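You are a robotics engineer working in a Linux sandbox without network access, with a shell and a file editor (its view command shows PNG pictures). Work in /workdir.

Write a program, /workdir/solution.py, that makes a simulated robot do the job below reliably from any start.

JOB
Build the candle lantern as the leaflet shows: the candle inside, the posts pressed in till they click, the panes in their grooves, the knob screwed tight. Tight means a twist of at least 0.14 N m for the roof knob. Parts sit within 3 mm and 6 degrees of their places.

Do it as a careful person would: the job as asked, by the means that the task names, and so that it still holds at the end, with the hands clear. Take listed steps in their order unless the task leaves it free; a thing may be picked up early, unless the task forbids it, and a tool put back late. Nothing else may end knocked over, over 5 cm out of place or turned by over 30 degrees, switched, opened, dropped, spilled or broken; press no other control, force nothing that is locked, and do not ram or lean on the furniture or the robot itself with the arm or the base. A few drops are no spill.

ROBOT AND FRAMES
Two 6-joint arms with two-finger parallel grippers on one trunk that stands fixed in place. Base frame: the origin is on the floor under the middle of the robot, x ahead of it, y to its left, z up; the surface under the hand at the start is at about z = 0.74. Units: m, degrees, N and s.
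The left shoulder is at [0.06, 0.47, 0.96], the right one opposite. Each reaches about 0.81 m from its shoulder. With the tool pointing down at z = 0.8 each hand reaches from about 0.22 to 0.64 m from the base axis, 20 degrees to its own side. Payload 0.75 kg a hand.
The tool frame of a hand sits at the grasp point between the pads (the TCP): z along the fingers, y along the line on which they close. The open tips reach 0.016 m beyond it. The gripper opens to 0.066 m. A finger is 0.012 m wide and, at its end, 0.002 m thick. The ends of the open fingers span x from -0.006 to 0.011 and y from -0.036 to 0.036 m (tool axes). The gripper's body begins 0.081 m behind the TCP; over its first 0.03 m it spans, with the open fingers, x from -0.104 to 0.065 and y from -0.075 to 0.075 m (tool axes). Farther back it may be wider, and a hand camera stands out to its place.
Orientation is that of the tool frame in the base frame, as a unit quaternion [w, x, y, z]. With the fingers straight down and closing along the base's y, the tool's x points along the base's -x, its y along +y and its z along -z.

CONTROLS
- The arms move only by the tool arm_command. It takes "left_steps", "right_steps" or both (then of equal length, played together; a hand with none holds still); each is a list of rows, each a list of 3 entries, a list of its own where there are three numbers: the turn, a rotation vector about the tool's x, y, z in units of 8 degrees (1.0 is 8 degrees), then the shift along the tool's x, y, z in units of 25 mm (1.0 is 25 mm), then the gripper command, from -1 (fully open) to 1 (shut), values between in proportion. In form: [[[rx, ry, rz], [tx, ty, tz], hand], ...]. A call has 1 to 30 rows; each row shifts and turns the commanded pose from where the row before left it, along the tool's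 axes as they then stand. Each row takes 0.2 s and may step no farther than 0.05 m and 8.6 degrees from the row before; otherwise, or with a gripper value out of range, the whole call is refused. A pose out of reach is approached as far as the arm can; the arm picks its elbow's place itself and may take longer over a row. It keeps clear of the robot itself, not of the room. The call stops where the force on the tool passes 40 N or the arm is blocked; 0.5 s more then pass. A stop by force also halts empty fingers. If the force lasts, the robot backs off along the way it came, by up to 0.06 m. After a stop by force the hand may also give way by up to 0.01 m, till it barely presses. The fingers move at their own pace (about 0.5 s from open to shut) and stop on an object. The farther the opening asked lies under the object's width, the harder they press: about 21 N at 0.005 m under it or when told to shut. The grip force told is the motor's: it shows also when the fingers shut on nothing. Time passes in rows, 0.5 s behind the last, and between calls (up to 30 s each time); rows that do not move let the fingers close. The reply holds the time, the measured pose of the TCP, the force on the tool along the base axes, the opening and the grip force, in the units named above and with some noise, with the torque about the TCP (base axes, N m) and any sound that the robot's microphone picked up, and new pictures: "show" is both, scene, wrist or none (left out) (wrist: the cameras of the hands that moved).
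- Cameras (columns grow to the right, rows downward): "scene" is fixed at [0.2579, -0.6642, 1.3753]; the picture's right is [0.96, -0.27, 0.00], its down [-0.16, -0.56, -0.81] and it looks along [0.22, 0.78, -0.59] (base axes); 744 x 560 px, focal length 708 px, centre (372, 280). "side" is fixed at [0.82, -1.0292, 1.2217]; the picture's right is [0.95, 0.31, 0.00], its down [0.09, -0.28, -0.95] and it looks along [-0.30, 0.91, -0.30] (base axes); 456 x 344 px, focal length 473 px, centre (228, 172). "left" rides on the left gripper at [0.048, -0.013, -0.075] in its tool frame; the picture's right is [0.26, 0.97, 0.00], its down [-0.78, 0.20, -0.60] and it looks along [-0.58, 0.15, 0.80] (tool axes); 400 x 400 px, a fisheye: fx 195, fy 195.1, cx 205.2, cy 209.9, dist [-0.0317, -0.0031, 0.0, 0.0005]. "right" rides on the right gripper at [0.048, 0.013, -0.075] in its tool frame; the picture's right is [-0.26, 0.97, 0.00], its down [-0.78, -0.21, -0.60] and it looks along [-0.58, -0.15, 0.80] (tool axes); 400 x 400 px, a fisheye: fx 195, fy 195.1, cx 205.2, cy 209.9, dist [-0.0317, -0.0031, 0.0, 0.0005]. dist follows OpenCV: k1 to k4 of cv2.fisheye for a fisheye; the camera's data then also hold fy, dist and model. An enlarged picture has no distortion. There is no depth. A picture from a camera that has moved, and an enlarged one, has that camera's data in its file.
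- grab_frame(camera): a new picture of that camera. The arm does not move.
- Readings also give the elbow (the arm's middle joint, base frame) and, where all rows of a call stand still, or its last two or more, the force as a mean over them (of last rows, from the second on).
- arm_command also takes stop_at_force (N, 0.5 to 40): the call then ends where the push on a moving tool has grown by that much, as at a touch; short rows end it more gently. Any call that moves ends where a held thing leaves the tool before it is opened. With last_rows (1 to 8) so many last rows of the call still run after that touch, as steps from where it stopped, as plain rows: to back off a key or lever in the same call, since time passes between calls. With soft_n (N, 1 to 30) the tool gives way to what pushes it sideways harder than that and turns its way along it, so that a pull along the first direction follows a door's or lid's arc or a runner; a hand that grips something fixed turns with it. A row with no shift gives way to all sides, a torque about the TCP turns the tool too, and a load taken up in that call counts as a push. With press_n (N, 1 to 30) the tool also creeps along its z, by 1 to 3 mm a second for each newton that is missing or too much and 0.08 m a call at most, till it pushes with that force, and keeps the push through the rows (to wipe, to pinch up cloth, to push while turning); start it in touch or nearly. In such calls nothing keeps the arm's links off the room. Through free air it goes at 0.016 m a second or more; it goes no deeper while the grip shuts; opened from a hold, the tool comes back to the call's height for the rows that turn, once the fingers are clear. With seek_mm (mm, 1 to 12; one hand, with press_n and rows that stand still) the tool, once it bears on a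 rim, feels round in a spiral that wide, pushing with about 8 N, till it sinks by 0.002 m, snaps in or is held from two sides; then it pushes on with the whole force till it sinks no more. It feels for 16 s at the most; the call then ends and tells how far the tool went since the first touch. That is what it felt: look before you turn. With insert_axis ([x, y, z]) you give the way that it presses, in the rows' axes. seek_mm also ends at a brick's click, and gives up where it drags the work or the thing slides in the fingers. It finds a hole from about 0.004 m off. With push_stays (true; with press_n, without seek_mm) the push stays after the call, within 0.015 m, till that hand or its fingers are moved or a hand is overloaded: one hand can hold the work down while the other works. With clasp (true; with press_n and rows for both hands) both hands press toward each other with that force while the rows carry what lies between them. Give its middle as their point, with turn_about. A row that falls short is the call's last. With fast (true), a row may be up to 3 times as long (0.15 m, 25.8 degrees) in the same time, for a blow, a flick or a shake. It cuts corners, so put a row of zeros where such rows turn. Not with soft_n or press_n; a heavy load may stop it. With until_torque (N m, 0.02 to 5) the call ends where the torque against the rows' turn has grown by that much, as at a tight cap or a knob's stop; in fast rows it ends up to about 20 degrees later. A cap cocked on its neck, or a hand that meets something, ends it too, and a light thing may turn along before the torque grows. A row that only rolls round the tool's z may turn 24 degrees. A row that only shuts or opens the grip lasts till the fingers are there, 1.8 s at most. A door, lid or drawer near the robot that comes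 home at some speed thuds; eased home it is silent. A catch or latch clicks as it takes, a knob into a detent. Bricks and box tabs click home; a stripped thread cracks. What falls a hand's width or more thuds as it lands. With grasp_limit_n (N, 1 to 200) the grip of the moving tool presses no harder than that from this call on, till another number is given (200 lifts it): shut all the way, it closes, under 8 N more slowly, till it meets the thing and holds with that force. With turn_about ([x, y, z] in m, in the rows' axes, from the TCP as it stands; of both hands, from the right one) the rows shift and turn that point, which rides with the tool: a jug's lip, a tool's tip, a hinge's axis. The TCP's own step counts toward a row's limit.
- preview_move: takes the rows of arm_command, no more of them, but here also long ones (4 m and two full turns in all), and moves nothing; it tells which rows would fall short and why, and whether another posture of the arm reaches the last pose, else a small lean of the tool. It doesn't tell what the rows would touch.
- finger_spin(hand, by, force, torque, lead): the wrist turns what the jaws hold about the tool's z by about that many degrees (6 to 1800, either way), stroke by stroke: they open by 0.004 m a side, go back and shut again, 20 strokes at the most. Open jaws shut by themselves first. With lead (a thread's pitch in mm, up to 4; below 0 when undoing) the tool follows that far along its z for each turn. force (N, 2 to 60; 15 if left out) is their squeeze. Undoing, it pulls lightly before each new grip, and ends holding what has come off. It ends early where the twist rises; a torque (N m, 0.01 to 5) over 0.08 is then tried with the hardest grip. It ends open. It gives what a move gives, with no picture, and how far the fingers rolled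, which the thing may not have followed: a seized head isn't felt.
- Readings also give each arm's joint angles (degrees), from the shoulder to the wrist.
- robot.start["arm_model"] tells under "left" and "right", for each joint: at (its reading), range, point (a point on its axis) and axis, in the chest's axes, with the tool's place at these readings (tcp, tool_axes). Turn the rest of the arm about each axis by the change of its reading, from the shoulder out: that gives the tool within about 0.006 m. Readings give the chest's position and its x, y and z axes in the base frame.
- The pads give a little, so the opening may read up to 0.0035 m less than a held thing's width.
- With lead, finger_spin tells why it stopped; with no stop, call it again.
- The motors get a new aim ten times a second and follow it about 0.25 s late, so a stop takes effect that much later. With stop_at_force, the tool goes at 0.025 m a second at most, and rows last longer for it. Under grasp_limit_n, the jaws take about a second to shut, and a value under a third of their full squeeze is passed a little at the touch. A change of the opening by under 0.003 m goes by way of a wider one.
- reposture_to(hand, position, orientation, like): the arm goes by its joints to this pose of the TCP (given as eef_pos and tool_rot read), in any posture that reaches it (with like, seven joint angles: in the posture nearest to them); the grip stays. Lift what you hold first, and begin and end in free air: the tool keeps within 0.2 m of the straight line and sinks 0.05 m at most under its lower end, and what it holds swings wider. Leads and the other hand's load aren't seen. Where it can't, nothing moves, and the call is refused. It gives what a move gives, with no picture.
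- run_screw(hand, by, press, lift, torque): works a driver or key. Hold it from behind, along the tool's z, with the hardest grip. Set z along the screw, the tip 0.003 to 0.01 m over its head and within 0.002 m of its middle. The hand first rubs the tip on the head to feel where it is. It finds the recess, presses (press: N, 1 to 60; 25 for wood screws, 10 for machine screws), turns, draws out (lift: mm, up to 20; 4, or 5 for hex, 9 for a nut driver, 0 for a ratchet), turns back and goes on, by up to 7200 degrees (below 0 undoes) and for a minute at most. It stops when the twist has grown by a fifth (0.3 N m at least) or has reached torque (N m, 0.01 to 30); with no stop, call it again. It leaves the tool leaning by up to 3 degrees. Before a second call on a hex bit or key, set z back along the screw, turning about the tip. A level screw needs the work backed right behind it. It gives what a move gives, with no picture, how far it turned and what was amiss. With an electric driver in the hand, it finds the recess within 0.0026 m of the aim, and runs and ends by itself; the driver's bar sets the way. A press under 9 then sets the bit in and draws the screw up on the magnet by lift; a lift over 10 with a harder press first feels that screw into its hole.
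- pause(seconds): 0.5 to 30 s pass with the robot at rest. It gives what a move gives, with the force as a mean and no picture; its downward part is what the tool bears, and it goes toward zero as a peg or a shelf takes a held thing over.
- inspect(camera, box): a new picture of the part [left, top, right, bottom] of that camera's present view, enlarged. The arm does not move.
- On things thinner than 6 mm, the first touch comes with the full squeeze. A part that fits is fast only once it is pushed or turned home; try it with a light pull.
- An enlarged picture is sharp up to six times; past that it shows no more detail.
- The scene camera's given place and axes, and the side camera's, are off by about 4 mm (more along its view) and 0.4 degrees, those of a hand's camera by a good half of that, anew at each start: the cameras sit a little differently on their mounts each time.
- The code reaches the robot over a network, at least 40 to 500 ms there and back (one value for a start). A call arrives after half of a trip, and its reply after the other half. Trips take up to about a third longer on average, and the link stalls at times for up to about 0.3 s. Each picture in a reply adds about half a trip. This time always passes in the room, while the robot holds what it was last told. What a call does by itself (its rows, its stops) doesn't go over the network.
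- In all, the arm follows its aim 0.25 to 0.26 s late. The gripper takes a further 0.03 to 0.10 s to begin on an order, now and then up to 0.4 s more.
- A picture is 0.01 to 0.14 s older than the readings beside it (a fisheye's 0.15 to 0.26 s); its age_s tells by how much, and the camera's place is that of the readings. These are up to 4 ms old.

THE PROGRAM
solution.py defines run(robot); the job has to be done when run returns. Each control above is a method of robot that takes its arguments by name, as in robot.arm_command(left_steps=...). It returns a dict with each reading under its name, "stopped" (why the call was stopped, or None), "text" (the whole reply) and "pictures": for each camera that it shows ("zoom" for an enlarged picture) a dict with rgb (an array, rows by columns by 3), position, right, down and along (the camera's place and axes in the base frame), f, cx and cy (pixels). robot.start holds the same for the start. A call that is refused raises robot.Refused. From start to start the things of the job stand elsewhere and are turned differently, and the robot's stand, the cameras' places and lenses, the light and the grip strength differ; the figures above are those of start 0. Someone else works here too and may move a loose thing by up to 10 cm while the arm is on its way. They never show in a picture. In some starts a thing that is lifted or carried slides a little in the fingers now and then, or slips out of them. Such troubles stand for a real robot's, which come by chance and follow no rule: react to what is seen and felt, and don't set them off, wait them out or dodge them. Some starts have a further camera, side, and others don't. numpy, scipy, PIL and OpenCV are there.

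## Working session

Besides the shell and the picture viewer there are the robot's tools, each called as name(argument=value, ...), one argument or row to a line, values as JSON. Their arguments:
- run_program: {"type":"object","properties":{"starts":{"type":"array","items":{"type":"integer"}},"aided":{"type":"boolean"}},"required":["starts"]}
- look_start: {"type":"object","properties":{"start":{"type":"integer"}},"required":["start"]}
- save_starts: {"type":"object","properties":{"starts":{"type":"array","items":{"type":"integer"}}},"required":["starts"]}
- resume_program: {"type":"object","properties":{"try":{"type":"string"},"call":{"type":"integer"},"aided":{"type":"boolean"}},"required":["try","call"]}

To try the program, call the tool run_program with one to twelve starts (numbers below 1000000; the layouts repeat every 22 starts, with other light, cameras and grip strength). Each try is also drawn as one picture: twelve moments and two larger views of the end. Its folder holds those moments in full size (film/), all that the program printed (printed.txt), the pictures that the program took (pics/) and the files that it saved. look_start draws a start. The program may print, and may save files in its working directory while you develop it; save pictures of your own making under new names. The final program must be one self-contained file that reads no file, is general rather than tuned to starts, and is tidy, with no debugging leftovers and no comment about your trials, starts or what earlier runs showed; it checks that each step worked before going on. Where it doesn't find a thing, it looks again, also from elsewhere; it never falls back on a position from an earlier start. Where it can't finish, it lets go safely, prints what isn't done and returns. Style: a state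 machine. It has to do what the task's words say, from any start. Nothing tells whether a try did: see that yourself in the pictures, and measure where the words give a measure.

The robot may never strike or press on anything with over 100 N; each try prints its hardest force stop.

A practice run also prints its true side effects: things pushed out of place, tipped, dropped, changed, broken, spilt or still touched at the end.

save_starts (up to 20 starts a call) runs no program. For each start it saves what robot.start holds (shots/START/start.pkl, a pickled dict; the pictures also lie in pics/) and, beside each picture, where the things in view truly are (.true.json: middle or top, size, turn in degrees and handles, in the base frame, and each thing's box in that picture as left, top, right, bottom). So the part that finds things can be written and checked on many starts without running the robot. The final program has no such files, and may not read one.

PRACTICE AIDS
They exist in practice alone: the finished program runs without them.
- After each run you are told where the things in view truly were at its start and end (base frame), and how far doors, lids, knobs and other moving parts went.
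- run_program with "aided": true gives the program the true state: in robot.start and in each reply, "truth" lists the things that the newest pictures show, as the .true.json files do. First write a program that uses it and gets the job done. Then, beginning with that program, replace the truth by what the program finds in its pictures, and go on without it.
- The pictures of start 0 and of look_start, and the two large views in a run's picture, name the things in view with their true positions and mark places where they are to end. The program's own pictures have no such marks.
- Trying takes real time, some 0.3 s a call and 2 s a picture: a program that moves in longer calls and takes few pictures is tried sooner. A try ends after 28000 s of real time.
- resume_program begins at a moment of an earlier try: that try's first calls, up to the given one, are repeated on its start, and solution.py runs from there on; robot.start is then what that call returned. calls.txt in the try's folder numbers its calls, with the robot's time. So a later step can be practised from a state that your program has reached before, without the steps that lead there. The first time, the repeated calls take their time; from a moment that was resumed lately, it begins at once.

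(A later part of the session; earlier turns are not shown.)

```bash
cd /workdir; cat src/30_vision.py; cat src/50_world.py; cat dev/y3.py; cat dev/h2.py; cat dev/ed.py
```

```text
# ---------------------------------------------------------------- pictures and edge fitting

EDGE_TRUST = 0.5
WIDTHS = np.array([0.6, 0.45, 0.35])


class View:
    """A picture with its lens; T is the camera's pose (x right, y down, z along the view)."""

    def __init__(self, data):
        self.rgb = np.ascontiguousarray(data["rgb"])
        self.height, self.width = self.rgb.shape[:2]
        self.f = np.array([data["f"], data.get("fy", data["f"])])
        self.centre = np.array([data["cx"], data["cy"]]) - 0.5
        self.dist = data.get("dist") if data.get("model") == "fisheye" else None
        axes = np.array([data["right"], data["down"], data["along"]], float).T
        self.T = pose(data["position"], Rotation.from_matrix(axes).as_matrix())
        self.tone = cv2.GaussianBlur(np.sqrt(self.rgb.astype(np.float32) + 12) * 16, (0, 0), 0.7)
        self.blockers = []
        self.owner = self.q = None
        self._slopes = {}

    def _bent(self, theta):
        k, t2 = self.dist, theta * theta
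        return theta * (1 + t2 * (k[0] + t2 * (k[1] + t2 * (k[2] + t2 * k[3]))))

    def pixels(self, local):
        """Pixels of points given in the camera's frame."""
        if self.dist is None:
            return local[..., :2] / np.maximum(local[..., 2:], 1e-4) * self.f + self.centre
        r = np.maximum(np.hypot(local[..., :1], local[..., 1:2]), 1e-9)
        return local[..., :2] / r * self._bent(np.arctan2(r, local[..., 2:])) * self.f + self.centre

    def project(self, points):
        return self.pixels(apply(inv(self.T), points))

    def shows(self, pixels, margin=4):
        ok = ((pixels > margin) & (pixels < (self.width - 1 - margin, self.height - 1 - margin))).all(axis=-1)
        if self.dist is not None:
            ok &= np.linalg.norm(pixels - self.centre, axis=-1) < 0.49 * self.width
        return ok

    def box(self, points):
        """A box of the picture's proportions, within the picture, round those points."""
        pixels, size = self.project(points), np.array([self.width, self.height])
        share = np.clip(((pixels.max(0) - pixels.min(0) + 16) / size).max(), 1 / 6, 0.95 if self.dist is None else 0.7)
        corner = np.clip((pixels.max(0) + pixels.min(0) - share * size) / 2, 0, (1 - share) * size)
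        return [int(a) for a in np.r_[corner, corner + share * size]]

    def slopes(self, blur):
        """The colour gradient's structure tensor (xx, xy, yy) at that blur."""
        if blur not in self._slopes:
            smooth = cv2.GaussianBlur(self.tone, (0, 0), blur)
            gx, gy = (cv2.Sobel(smooth, cv2.CV_32F, *d) * (0.125 * math.hypot(blur, 1)) for d in ((1, 0), (0, 1)))
            self._slopes[blur] = np.dstack([(gx * gx).sum(2), (gx * gy).sum(2), (gy * gy).sum(2)])
        return self._slopes[blur]


class Outline:
    """The edge points of some bodies that a view shows, in the frame of the group that they form."""

    def __init__(self, view, group, T, others=(), margin=0.0):
        eye = view.T[:3, 3]
        placed = [(shape, T @ local) for shape, local in group]
        columns = []
        for k, (shape, local) in enumerate(group):
            points, tangents, weights, ids = shape.samples(apply(inv(T @ local), eye))
            columns.append((apply(local, points), tangents @ local[:3, :3].T, weights, ids + 10000 * k))
        self.view = view
        self.points, self.tangents, self.weights, self.ids = (np.concatenate(c) for c in zip(*columns))
        world = apply(T, self.points)
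        keep = view.shows(view.project(world)) & (apply(inv(view.T), world)[:, 2] > 0.01)
        for k, (shape, where) in enumerate(placed + [body for body in others if not body[0].clear] + view.blockers):
            back = inv(where)
            keep[keep] = ~shape.hides(apply(back, world[keep]), apply(back, eye), margin * (k >= len(placed)))
        self._keep(keep)
        self.lay(T)
        self._keep(self.stretch > 0.2 * view.f[0] / np.linalg.norm(apply(T, self.points) - eye, axis=1))
        self.lay(T)

    def _keep(self, keep):
        self.points, self.tangents, self.weights, self.ids = (
            a[keep] for a in (self.points, self.tangents, self.weights, self.ids))

    def __len__(self):
        return len(self.points)

    def at(self, T):
        return self.view.project(apply(T, self.points))

    def lay(self, T):
        self.pixels = self.at(T)
        along = self.view.project(apply(T, self.points + self.tangents * 1e-4)) - self.pixels
        self.stretch = np.linalg.norm(along, axis=1) / 1e-4
        self.along = along / np.maximum(self.stretch, 1e-9)[:, None] / 1e-4
        self.normals = self.along[:, ::-1] * (1, -1)

    def crowding(self, limit=2.5):
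        """True where another edge runs alongside within so many pixels, so that the two blur together."""
        pairs = cKDTree(self.pixels).query_pairs(10, output_type="ndarray")
        a, b = pairs.T
        close = ((self.ids[a] != self.ids[b]) & (np.abs((self.along[a] * self.along[b]).sum(1)) > 0.95)
                 & (np.abs(((self.pixels[a] - self.pixels[b]) * self.normals[a]).sum(1)) < limit))
        crowded = np.zeros(len(self), bool)
        crowded[a[close]] = crowded[b[close]] = True
        return crowded

    def scores(self, poses, blur):
        """How well the picture's edges match the outline at each of the poses, from 0 to 1."""
        if len(self) < 5:
            return np.zeros(len(poses))
        every = slice(None, None, 1 + len(self) // 260)
        local = inv(self.view.T) @ np.asarray(poses)
        pixels = self.view.pixels(self.points[every] @ local[:, :3, :3].transpose(0, 2, 1) + local[:, None, :3, 3])
        u = np.clip(np.rint(pixels[..., 0]).astype(int), 0, self.view.width - 1)
        v = np.clip(np.rint(pixels[..., 1]).astype(int), 0, self.view.height - 1)
        s = self.view.slopes(blur)[v, u]
        nx, ny = self.normals[every].T
        across = np.maximum(s[..., 0] * nx * nx + 2 * s[..., 1] * nx * ny + s[..., 2] * ny * ny, 0)
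        total = s[..., 0] + s[..., 2] + 1e-6
        size = np.sqrt(across)
        return (size / (size + 6) * (across / total) ** 3) @ self.weights[every] / self.weights[every].sum()

    def find_edges(self, reach, floor=2.0):
        """For each point, the offsets along its normal and the strengths of the clearest edges nearby."""
        steps = np.arange(-reach - 1.5, reach + 1.6, 0.5)
        line = self.pixels[:, None] + steps[:, None] * self.normals[:, None]
        profile = 0
        for side in (-1.5, 0, 1.5):
            grid = (line + side * self.along[:, None]).astype(np.float32)
            profile = profile + cv2.remap(self.view.tone, grid, None, cv2.INTER_CUBIC,
                                          borderMode=cv2.BORDER_REPLICATE) / 3
        slope = np.linalg.norm(profile[:, 2:] - profile[:, :-2], axis=2)
        before, here, after = slope[:, :-2], slope[:, 1:-1], slope[:, 2:]
        peak = (here >= before) & (here > after) & (here > floor)
        offsets = steps[2:-2] + 0.25 * (after - before) / np.maximum(2 * here - before - after, 1e-6)
        strengths = np.where(peak, here, 0)
        best = np.argsort(-strengths, axis=1)[:, :4]
        return np.take_along_axis(offsets, best, 1), np.take_along_axis(strengths, best, 1)


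class Evidence:
    """The picture's edges near an outline, and the step toward them that they ask of the group."""

    def __init__(self, outline, reach):
        self.outline = outline
        self.weights = outline.weights * np.where(outline.crowding(), 0.3, 1.0)
        self.offsets, self.strengths = outline.find_edges(reach)

    def weigh(self, T, width):
        """Gives the information, the pull, and the weight of the points that lie on an edge."""
        o = self.outline
        camera = inv(o.view.T) @ T
        local = apply(camera, o.points)
        now = o.view.pixels(local)
        across = np.stack([((o.view.pixels(local + axis * 1e-5) - now) * o.normals).sum(1) / 1e-5
                           for axis in camera[:3, :3].T], axis=1)
        J = np.hstack([across, np.cross(o.points, across)])
        misses = self.offsets - ((now - o.pixels) * o.normals).sum(1)[:, None]
        likely = self.strengths / (self.strengths + 8) * np.exp(-0.5 * (misses / width) ** 2)
        share = likely / (likely.sum(1, keepdims=True) + 0.06) * self.weights[:, None] * EDGE_TRUST
        hits = self.weights @ ((np.abs(misses) < 1.0) & (self.strengths > 0)).any(1)
        return J.T @ (J * share.sum(1)[:, None]), J.T @ (share * misses).sum(1), hits


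class Fit:
    """A fitted pose, the number of outline points in view, the share of them on edges, and how clear these are."""

    def __init__(self, T, count=0, support=0.0, match=0.0):
        self.T, self.count, self.support, self.match = T, count, support, match

    @property
    def merit(self):
        return self.support + self.match

    def onto(self, local):
        """The same fit, as the pose of a body that lies at local in the fitted group."""
        return Fit(self.T @ local, self.count, self.support, self.match)


def refine(views, group, T, spread, others=(), reaches=(6, 4, 2.5, 2), play=(0,) * 6):
    """Fits a rigid group's pose to the edges.

    spread: how far it may lie from T along each of its own axes; play: a step that it may take besides.
    """
    prior, stiffness = T, np.linalg.inv(np.diag(np.square(spread)) + np.outer(play, play))
    for reach in reaches:
        outlines = [Outline(view, group, T, others) for view in views]
        found = [Evidence(outline, reach) for outline in outlines if len(outline) >= 5]
        if not found:
            return Fit(T)
        for width in WIDTHS * reach:
            information, pull, hits = (sum(column) for column in zip(*(e.weigh(T, width) for e in found)))
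            T = nudged(T, np.linalg.solve(information + stiffness, pull + stiffness @ gap(T, prior)))
    return Fit(T, sum(len(e.weights) for e in found), hits / sum(e.weights.sum() for e in found),
               mean_scores(outlines, [T], 1)[0])


def mean_scores(outlines, poses, blur, least=1):
    """The outlines' scores, weighed by their lengths; points short of the least number count as misses."""
    return sum(o.scores(poses, blur) * len(o) for o in outlines) / max(sum(len(o) for o in outlines), least)


def sweep(views, group, T, radius, step, yaws=(0.0,), others=(), blur=1.5):
    """The best match of the outline among level shifts and turns of T, and its score."""
    span = np.arange(-radius, radius + 1e-9, step)
    shifts = np.array([(x, y, 0) for x in span for y in span if math.hypot(x, y) < radius + step / 2])
    best = (-1.0, T)
    for yaw in yaws:
        start = pose(T[:3, 3], rot_z(yaw) @ T[:3, :3])
        poses = np.repeat(start[None], len(shifts), axis=0)
        poses[:, :3, 3] += shifts
        scores = mean_scores([Outline(view, group, start, others) for view in views], poses, blur)
        if scores.max() > best[0]:
            best = (scores.max(), poses[scores.argmax()])
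    return best[1], best[0]


# ---------------------------------------------------------------- what is known of the table

LOOSE_KINDS = ("base", "frame", "roof", "post rack", "pane rack", "candle", "socket", "knob")
LEFT_WALL = 0.61
LEAFLET_FOOT = 0.725
LEAFLET_LEAN = 30 * DEG


class Thing:
    """A part or a rack. It rides with its parent, a thing or an arm, if it has one."""

    def __init__(self, kind, parent=None, at=(0, 0, 0)):
        self.kind, self.shape = kind, SHAPES[kind]
        self.parent, self.local = parent, pose(np.array(at) * MM)
        self.home, self.lost, self.nests = None, parent is None, ()
        self.hauled, self.failures, self.unsure = 0, [], False

    def put(self, T, parent=None):
        self.parent, self.lost = parent, False
        self.local = inv(self._frame()) @ T

    def lose(self, *nests):
        """It has to be looked for, on the table and in these nests: each a holder, or None, and a pose in it."""
        self.put(self.T)
        self.lost, self.nests = True, nests

    def _frame(self):
        if self.parent is None:
            return np.eye(4)
        return self.parent.tool if isinstance(self.parent, Arm) else self.parent.T

    @property
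    def T(self):
        return self._frame() @ self.local

    @property
    def root(self):
        return self.parent.root if isinstance(self.parent, Thing) else self


class World:
    """The kit, the large things first, the table's near edge and its clutter. A thing is lost until it is seen."""

    def __init__(self):
        self.kit = [Thing(kind) for kind in LOOSE_KINDS]
        post_rack, pane_rack = self.one("post rack"), self.one("pane rack")
        self.kit += [Thing("post", post_rack, (sx * RACK_SPAN, sy * RACK_SPAN, RACK_TOP)) for sx, sy in CORNERS]
        self.kit += [Thing("pane", pane_rack, (0, y, SLOT_FLOOR)) for y in SLOTS]
        self.edge = self.clutter = None

    @property
    def things(self):
        return [thing for thing in self.kit if not thing.root.lost]

    def lost(self):
        return [thing for thing in self.kit if thing.lost]

    def all(self, kind):
        return [thing for thing in self.things if thing.kind == kind]

    def one(self, kind):
        return next(thing for thing in self.kit if thing.kind == kind)

    def roots(self):
        return [thing for thing in self.things if thing.parent is None]

    def children(self, parent):
        return [thing for thing in self.kit if thing.parent is parent]

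    def members(self, root):
        return [thing for thing in self.kit if thing.root is root]

    def solids(self, without=()):
        return [(thing.shape, thing.T) for thing in self.things if thing not in without]

    def group(self, root, without=None, panes=False):
        """The shapes that ride rigidly with a thing, and everything else. Panes rattle, so they are mostly left out."""
        members = [thing for thing in self.members(root)
                   if thing is root or (panes or thing.kind != "pane") and thing is not without]
        back = inv(root.T)
        return [(thing.shape, back @ thing.T) for thing in members], self.solids(members)


def place_of(T):
    return np.array([T[0, 3], T[1, 3], yaw_of(T)])


def on_table(place):
    return upright(place[0], place[1], TABLE, place[2])


def box_distances(places, shape, points):
    """How far each of the points lies from the shape's outer box at each place (x, y, yaw)."""
    x, y = (points[:, k] - places[..., k, None] for k in (0, 1))
    c, s = np.cos(places[..., 2, None]), np.sin(places[..., 2, None])
    hx, hy, _ = shape.corners.max(0)
    return np.hypot(np.maximum(np.abs(c * x + s * y) - hx, 0), np.maximum(np.abs(c * y - s * x) - hy, 0))


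def clearance(bodies, obstacles):
    """The least distance between two lists of placed shapes, up to 5 cm."""
    least = 0.05
    for shape, T in bodies:
        for other, where in obstacles:
            if norm(apply(T, shape.middle) - apply(where, other.middle)) < shape.radius + other.radius + least:
                relative = inv(T) @ where
                least = min(least, shape.distance(apply(relative, np.vstack([other.points[::2], other.corners]))),
                            other.distance(apply(inv(relative), np.vstack([shape.points[::2], shape.corners]))))
    return least


def room_clearance(bodies):
    """The least distance of placed shapes from the leaflet's stand, the wall, the table or the robot's own plate."""
    points = np.vstack([apply(T, shape.corners) for shape, T in bodies])
    heights = points[:, 2] - TABLE
    stand = (LEAFLET_FOOT - points[:, 0]) * math.cos(LEAFLET_LEAN) + heights * math.sin(LEAFLET_LEAN)
    plate = clearance(bodies, [(PLATE, np.eye(4))]) - 0.008
    return min(stand.min(), LEFT_WALL - points[:, 1].max(), heights.min(), plate)


def aim_view(view, world):
    """Turns a hand camera's pose till the things' outlines lie roughly on the picture."""
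    group = [(thing.shape, inv(view.T) @ thing.T) for thing in world.things if thing.kind != "pane"]
    span = np.arange(-8, 8.1, 0.7) * DEG
    turns = np.array([(x, y, z) for x in span for y in span for z in np.arange(-6, 6.1, 2) * DEG])
    poses = np.repeat(view.T[None], len(turns), axis=0)
    poses[:, :3, :3] = view.T[:3, :3] @ Rotation.from_rotvec(turns).as_matrix()
    start = poses[Outline(view, group, view.T).scores(poses, 2).argmax()]
    fit = refine([view], group, start, np.r_[[10 * MM] * 3, [3 * DEG] * 3], reaches=(6, 6, 4, 3))
    view.T = view.T @ inv(fit.T) @ view.T
    return fit


def flaw_effects(view):
    """How the view's camera shifts and turns along its own axes with each of its owner's flaws."""
    owner = view.owner
    return np.stack([gap(owner.camera_at(view.q), owner.camera_at(view.q, owner.flaws + d))
                     for d in np.eye(len(owner.spread)) * 1e-6], axis=1) / 1e-6


def calibrate(views, world, reaches=(5, 4, 3, 2, 2)):
    """Fits the cameras' flaws and the places of the things on the table to all views at once.

    Returns for each thing the share of its outline that lies on edges, view by view.
    """
    owners = list(dict.fromkeys(view.owner for view in views))
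    roots = world.roots()
    spreads = ([owner.spread for owner in owners] + [view.owner.jitter for view in views]
               + [np.array([0.05, 0.05, 0.5])] * len(roots))
    ends = np.cumsum([len(spread) for spread in spreads])
    place = {key: np.arange(end - len(spread), end) for key, spread, end in zip(owners + views + roots, spreads, ends)}
    stiffness = 1 / np.concatenate(spreads) ** 2
    level = np.eye(6)[:, [0, 1, 5]]
    softness = np.diag(np.r_[[0.2 * MM] * 3, [0.2 * DEG] * 3] ** 2)
    jitters = {view: gap(view.owner.camera_at(view.q), view.T) for view in views}
    supports = {}
    for reach in reaches:
        found = []
        for view in views:
            for root in roots:
                group, others = world.group(root)
                outline = Outline(view, group, root.T, others)
                if len(outline) >= 20:
                    found.append((view, root, Evidence(outline, reach)))
        effects = {view: flaw_effects(view) for view in views}
        for width in WIDTHS * reach:
            H = np.diag(stiffness)
            b = -stiffness * np.concatenate([owner.flaws for owner in owners] + [jitters[view] for view in views]
                                            + [np.zeros(3 * len(roots))])
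            supports = {root: [] for root in roots}
            for view, root, evidence in found:
                information, pull, hits = evidence.weigh(root.T, width)
                supports[root].append(hits / evidence.weights.sum())
                soften = np.linalg.inv(np.eye(6) + information @ softness) * min(1.0, supports[root][-1] / 0.7) ** 4
                seen = -adjoint(inv(root.T) @ view.T)
                J = np.hstack([seen @ effects[view], seen, level])
                index = np.r_[place[view.owner], place[view], place[root]]
                H[np.ix_(index, index)] += J.T @ soften @ information @ J
                b[index] += J.T @ soften @ pull
            step = np.linalg.solve(H, b)
            for owner in owners:
                owner.flaws = owner.flaws + step[place[owner]]
            for view in views:
                jitters[view] = jitters[view] + step[place[view]]
                view.T = nudged(view.owner.camera_at(view.q), jitters[view])
            for root in roots:
                root.put(nudged(root.T, level @ step[place[root]]))
    return supports
def topple(w, kind, tilt, way):
    """dev: lay the part down"""
    thing = w.world.one(kind); grip = GRIPS[kind]; obstacles = w.world.solids([thing]); best = None
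    pinch = apply(thing.shape.stance, (0, 0, grip.height))
    spots = sorted(free_spots(w.world, thing), key=lambda T: apart(T, thing.T))[:12]
    for arm in w.arms:
        for lean in np.arange(-50, 51, 10) * DEG:
            for roll in (0, math.pi):
                for a in ([0] if thing.shape.tilt else np.arange(0, 360, 20) * DEG):
                    if abs(thing.shape.tilt - lean - tilt) > 52 * DEG: continue
                    grasp = pose(R=rot_z(a)) @ pose(pinch, pointing(0, -lean) @ rot_z(roll)) @ pose((0, 0, -grip.depth - 0.003))
                    take = best_stance(arm, [thing.T @ grasp], 0.03, grip.opening, obstacles, best.merit if best else 0.02)
                    if not take: continue
                    st = SHAPES[kind].toppled(tilt).stance @ inv(thing.shape.stance) @ pose(R=rot_z(-a))
                    ends = [upright(*T[:3, 3], (way + d) * DEG) @ st for T in spots for d in (0, -20, 20)]
                    leave = best_stance(arm, [e @ grasp for e in ends], 0.02, grip.opening, obstacles, best.merit if best else 0.02)
                    if leave: best = Carry(min(take[0], leave[0]), thing, grip, arm, lean, grasp, ends[leave[1]])
    if best is None:
        w.job = Job(plan_relay(w.world, w.arms, thing, sorted(free_spots(w.world, thing), key=lambda T: norm(T[:2, 3] - (0.33, -0.13))))); w.fetch(); w.carry(); w.align(); w.insert(); w.release()
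        return topple(w, kind, tilt, way + 30)
    w.job = Job(best); w.fetch(); w.carry(); w.align(); w.lower(0.0, push=4)
    w.job.thing.put(w.job.goal); w.withdraw(w.job.carry); w.rise(w.job.arm, 0.03)
    thing.put(on_table((*w.job.origin[1][:2, 3], 0)))
    say_truth(w.robot, [kind])
PLAN = [("candle", 90, 200), ("knob", 70, 20), ("candle", 90, 60), ("knob", 90, -100), ("candle", 90, -60)]
def RESUME(w): return "decide"
_decide = Builder.decide
def decide(self):
    if any(t.unsure or t.shape.tilt for t in self.world.roots()): self.job = None; return "examine"
    if self.world.lost(): print("LOST"); return None
    if not PLAN: return None
    kind, tilt, way = PLAN.pop(0); print("#### TOPPLE", kind, tilt, way); self.troubles = 0
    topple(self, kind, tilt * DEG, way)
    return "recover"
Builder.decide = decide
exec(open('/workdir/dev/dv.py').read()); machine()
import re
def calls_pics(R):
    """call number -> picture"""
    calls=[l.split() for l in open(f'/workdir/runs/{R}/calls.txt')];ns=[int(c[0]) for c in calls if c[-1] in('grab_frame','inspect')]
    ps=[p for p in pics(R) if not os.path.basename(p).startswith('000')]
    assert len(ps)==len(ns),(len(ps),len(ns))
    return dict(zip(ns,ps))
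if __name__=='__main__':
    R='033_start13';P=calls_pics(R);w=state(R,439) if os.path.exists(f'runs/{R}/state_439.pkl') else state(R,max(int(re.findall(r'\d+',f)[-1]) for f in glob.glob(f'runs/{R}/state_*') if int(re.findall(r'\d+',f)[-1])<448))
    arm=w.arms[1];arm.opening=.033;ims=[]
    for n in [k for k in P if 448<k<515]:print(n,P[n][-14:],end='; ')
    for n in (451,453,468,485,502,513):
        v=arm._placed(data(P[n]));g,o=w.world.group(w.base);ims.append(draw(v,[(g,w.base.T)],1.5))
    montage(ims,'tmp/a.png',3)
def sub(p,*pairs):
    p='/workdir/'+p;s=open(p).read()
    for a,b in zip(pairs[::2],pairs[1::2]):
        assert a in s,(p,a)
        s=s.replace(a,b)
    open(p,'w').write(s)
def cut(p,a,b,new):
    p='/workdir/'+p;s=open(p).read();i=s.index(a);j=s.index(b,i) if b else len(s);open(p,'w').write(s[:i]+new+s[j:])
```

```bash
cd /workdir; grep -n "plan frame" runs/053_start285/log.txt | head; awk '/plan frame/{f=1} f' runs/053_start285/log.txt | head -90; ls -t dev | head -12
```

```text
38:  plan frame table 0.21 left [449.7 -69.3 757.2] yaw -8.5 lean [36.4 -5.4] -> [503.6 415.5 757.2] yaw -98.5 lean [ -5.4 -36.4]
514:  plan frame seat 0.99 left [467.7 459.2 758.5] yaw 0.0 lean [0. 0.] -> [394.0 102.8 884.5] yaw 0.0 lean [0. 0.]
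579:  plan frame seat 0.99 left [397.3 97.6 893.5] yaw 75.8 lean [0.5 0.3] -> [394.6 102.8 884.5] yaw -26.6 lean [0. 0.]
742:  plan frame seat 0.99 left [396.7 97.8 893.5] yaw 75.9 lean [0.5 0.3] -> [394.0 103.0 884.5] yaw 0.0 lean [0. 0.]
854:  plan frame seat 0.99 left [393.9 100.0 894.3] yaw -129.3 lean [-0.   0.1] -> [393.8 102.9 884.5] yaw 0.0 lean [0. 0.]
893:  plan frame seat 0.99 left [394.7 101.1 894.1] yaw 96.9 lean [0.6 0.5] -> [394.3 103.1 884.5] yaw 0.0 lean [0. 0.]
971:  plan frame seat 0.99 left [396.3 95.4 894.0] yaw 27.2 lean [-0.2 -0. ] -> [393.9 102.5 884.5] yaw 0.0 lean [0. 0.]
  plan frame table 0.21 left [449.7 -69.3 757.2] yaw -8.5 lean [36.4 -5.4] -> [503.6 415.5 757.2] yaw -98.5 lean [ -5.4 -36.4]
  track frame 0.95 0.76 266 [1.46 0.12 0.54] [-0.05  0.03 -0.28]
  other base 0.58 147
  other roof 0.62 111
  other pane rack 0.68 83
    settle 2 [-0.1 -0.3  1.1] [-62. -14.  34.  39.  50. -73.] [ 0.14  1.37 -0.29  0.32  0.06 -0.16] [ 4.1 -8.5 -1.7]
    settle 2 [-0.9  0.9 -3.9] [-62. -11.  31.  39.  50. -74.] [ 0.12  1.21 -0.6   0.25  0.22  0.17] [-7.5 14.9  4. ]
    settle 3 [-0.6  1.2 -2.1] [-62. -11.  31.  40.  49. -74.] [ 0.11  1.18 -0.73  0.27  0.27  0.17] [-0.7  2.7  3.5]
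  pinch frame miss [-0.6  1.2 -2.1] opening 21.1
  hold 0.95 0.63 144 [-0.2   0.31 -0.61] [ 0.15 -0.61 -0.02] 21.1
-- carry #58 t=190.9
-- align #60 t=204.6
  hold 0.91 0.7 147 [-0.58  0.05 -0.07] [ 0.06 -0.76 -0.07] 21.1
-- insert #62 t=206.5
  lower 0.0 push 4: [ 1.7  -0.73  1.18] [-0.17 -0.18  0.6 ] [-1.8  0.9  8.2] 21.1
-- release #63 t=209.3
  track frame 0.91 0.71 267 [ 1.62 -0.69  1.04] [-0.08  0.05  0.31]
== state 67 decide t=213.6 cpu=69
-- fetch #67 t=213.6
  plan candle table 0.86 left [326.0 40.4 779.0] yaw -50.9 lean [ 6.3 -7.7] -> [323.4 199.5 779.0] yaw 29.1 lean [8.7 4.8]
  track candle 0.93 0.73 137 [ 0.21  0.46 -0.02] [-0. -0.  0.]
  other base 0.62 164
  other roof 0.55 27
  other post rack 0.7 9
  other pane rack 0.64 79
  other socket 0.59 150
    settle 2 [-1.3  0.4 -0.6] [-58. -41.  78.  -1.  40.  -7.] [ 0.14  1.12  0.06  0.41 -0.06 -0.03] [ 0.9 -1.   1. ]
    settle 3 [-0.9 -0.8  0.1] [-58. -41.  78.  -1.  40.  -7.] [ 0.18  1.12  0.08  0.43 -0.08 -0.09] [ 1.5 -0.7  0.4]
  pinch candle miss [-0.9 -0.8  0.1] opening 37.5
  hold 0.91 0.72 124 [-0.01  0.51 -1.41] [ 0.03 -0.12 -0.01] 37.5
-- carry #76 t=232.7
-- align #78 t=245.0
  hold 0.96 0.7 125 [ 0.3   1.04 -1.76] [ 0.13 -0.4  -0.02] 37.5
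-- insert #80 t=247.1
  lower 0.0 push 4: [-0.81 -1.97  1.45] [-0.45  0.23 -0.02] [-0.4 -1.9 13.6] 37.5
-- release #81 t=249.7
  track candle 0.92 0.72 137 [-0.61 -2.63  0.07] [-0.  0.  0.]
== state 85 decide t=254.6 cpu=71
-- fetch #85 t=254.6
  plan socket table 0.77 left [417.6 132.7 764.8] yaw -63.8 lean [ 4.4 -8.9] -> [348.5 405.0 764.8] yaw -123.8 lean [-5.5 -8.3]
  track socket 0.7 0.74 140 [ 0.26  0.67 -0.03] [0.   0.   3.33]
  other base 0.61 287
  other roof 0.73 79
  other post rack 0.65 61
  other pane rack 0.71 107
  other candle 0.75 8
  pinch socket miss [ 0.1 -0.1 -0.3] opening 44.9
  hold 0.75 0.69 135 [ 0.65  0.14 -0.13] [-0.   -0.11 -0.  ] 44.9
   slid? 0.75 0.69 [0.67 0.2  0.22] [ 0.03 -1.02 -0.  ]
-- carry #92 t=269.5
-- align #94 t=279.3
  hold 0.72 0.64 132 [0.07 0.37 0.43] [-0.01 -0.02 -0.  ] 44.9
   slid? 0.73 0.63 [-0.14  0.58  1.38] [-0.02 -0.52  0.  ]
-- insert #96 t=281.7
  lower 0.0 push 4: [ 1.27  0.94 -0.16] [ 0.13 -0.37 -0.03] [-0.5 -0.4  7.9] 44.9
-- release #97 t=284.5
  track socket 0.73 0.72 140 [ 0.84  0.67 -0.03] [-0.   -0.    1.85]
== state 101 decide t=288.8 cpu=74
-- drag #101 t=288.8
  drag base [-248.9253  145.5862    0.    ] merit 0.38 right [-3.0 44.9 37.9] yaw 0.0 lean [28.6  0. ]
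  track base 0.98 0.77 211 [-0.51  0.93  0.29] [-0.03 -0.02  0.04]
  other roof 0.64 176
  other pane rack 0.42 110
    settle 2 [-2.4  0.4 -1.6] [ 31. -16.  34.  25.  51. -63.] [ 0.07  0.72 -0.16  0.17  0.12  0.09] [-1.6 -0.6  2.7]
    settle 3 [-2.   0.5 -1.8] [ 31. -16.  34.  25.  51. -63.] [ 0.03  0.67 -0.23  0.15  0.07  0.12] [-12.   -7.8   2.2]
  pinch base miss [-0.6 -1.7 -1.5] opening 42.2
    haul 29 [-7.   2.9 -0.4] [0. 0. 0.] 6 [21.5 11.3  1. ] 42.3
    haul 28 [-9.3  6.9 -0.3] [-2.   0.8  0. ] 6.0 [11.4  5.1  1.7] 42.3
    haul 27 [-11.6  10.1  -0.4] [-4.6  2.8  0. ] 6.0 [20.5  8.6  2.1] 42.0
    haul 26 [-12.8  12.7  -0.3] [-7.8  5.6  0. ] 6.0 [21.2  6.1  2.3] 42.1
    haul 25 [-13.3  14.1  -0.4] [-11.4   9.1   0. ] 6.0 [20.8  4.3  5. ] 42.1
    haul 24 [-8.7 11.7 -0.3] [-15.1  13.1   0. ] 6.0 [21.2  3.1  4. ] 42.0
    haul 23 [-9.6 12.  -0.3] [-16.1  15.    0. ] 6.0 [19.4  0.7  3.5] 42.4
    haul 22 [-11.1  13.3  -0.2] [-15.7  15.4   0. ] 6.0 [18.3  0.3  4.6] 42.2
    haul 21 [-13.4  14.2  -0. ] [-15.5  15.7   0. ] 6.0 [17.8 -1.6  4.8] 42.2
    haul 20 [-14.2  15.5   0. ] [-15.4  15.7   0. ] 6.0 [17.7 -0.3  4.5] 42.2
    haul 19 [-12.7  13.8  -0.4] [-15.3  15.8   0. ] 4.0 [14.3 -4.8  5.5] 42.3
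    haul 18 [-13.6  14.4  -0.4] [-15.2  15.9   0. ] 4.0 [13.5 -3.4  5.4] 42.3
    haul 17 [-13.7  14.3  -0.2] [-15.2  15.9   0. ] 4.0 [14.9  0.3 -0.1] 42.3
    haul 16 [-12.3  12.6  -0.2] [-15.2  15.9   0. ] 4.0 [13.6 -0.8  0.9] 42.3
    haul 15 [-13.2  12.8  -0.3] [-15.2  15.9   0. ] 4.0 [13.1 -1.2 -0.4] 42.3
    haul 14 [-13.   12.6  -0.4] [-15.3  15.8   0. ] 4.0 [15.1  1.5 -0.1] 42.3
    haul 13 [-13.7  13.1  -0.3] [-15.4  15.7   0. ] 4.0 [13.2 -3.2  6.4] 42.3
    haul 12 [-17.9  16.6  -0.1] [-15.5  15.6   0. ] 4.0 [ 9.7 -9.4 12.9] 42.0
    haul 12 [-17.3  16.   -0. ] [-15.7  15.5   0. ] 2.0 [  2.7 -14.   10.1] 42.0
    haul 11 [-17.5  13.6  -0.3] [-15.8  15.3   0. ] 0.0 [  5.9 -11.6  10.3] 42.4
    haul 10 [-19.6  15.   -0.2] [-16.1  14.9   0. ] 0.0 [  5.1 -13.5   8.8] 42.0
    haul 10 [-12.7  10.3  -0.3] [-16.5  14.6   0. ] 0.0 [10.5 -2.3  1.1] 42.1
    haul 9 [-17.3  14.1  -0.2] [-16.6  14.4   0. ] 0.0 [  1.3 -17.   11.5] 42.1
    haul 8 [-18.2  14.4  -0.3] [-16.7  14.3   0. ] 0.0 [  2.  -19.6  17.9] 42.3
q9.py
q8.py
q7.py
q6.py
dv.py
q5.py
q4.py
q3.py
q2.py
q1.py
p4.py
p3.py
```

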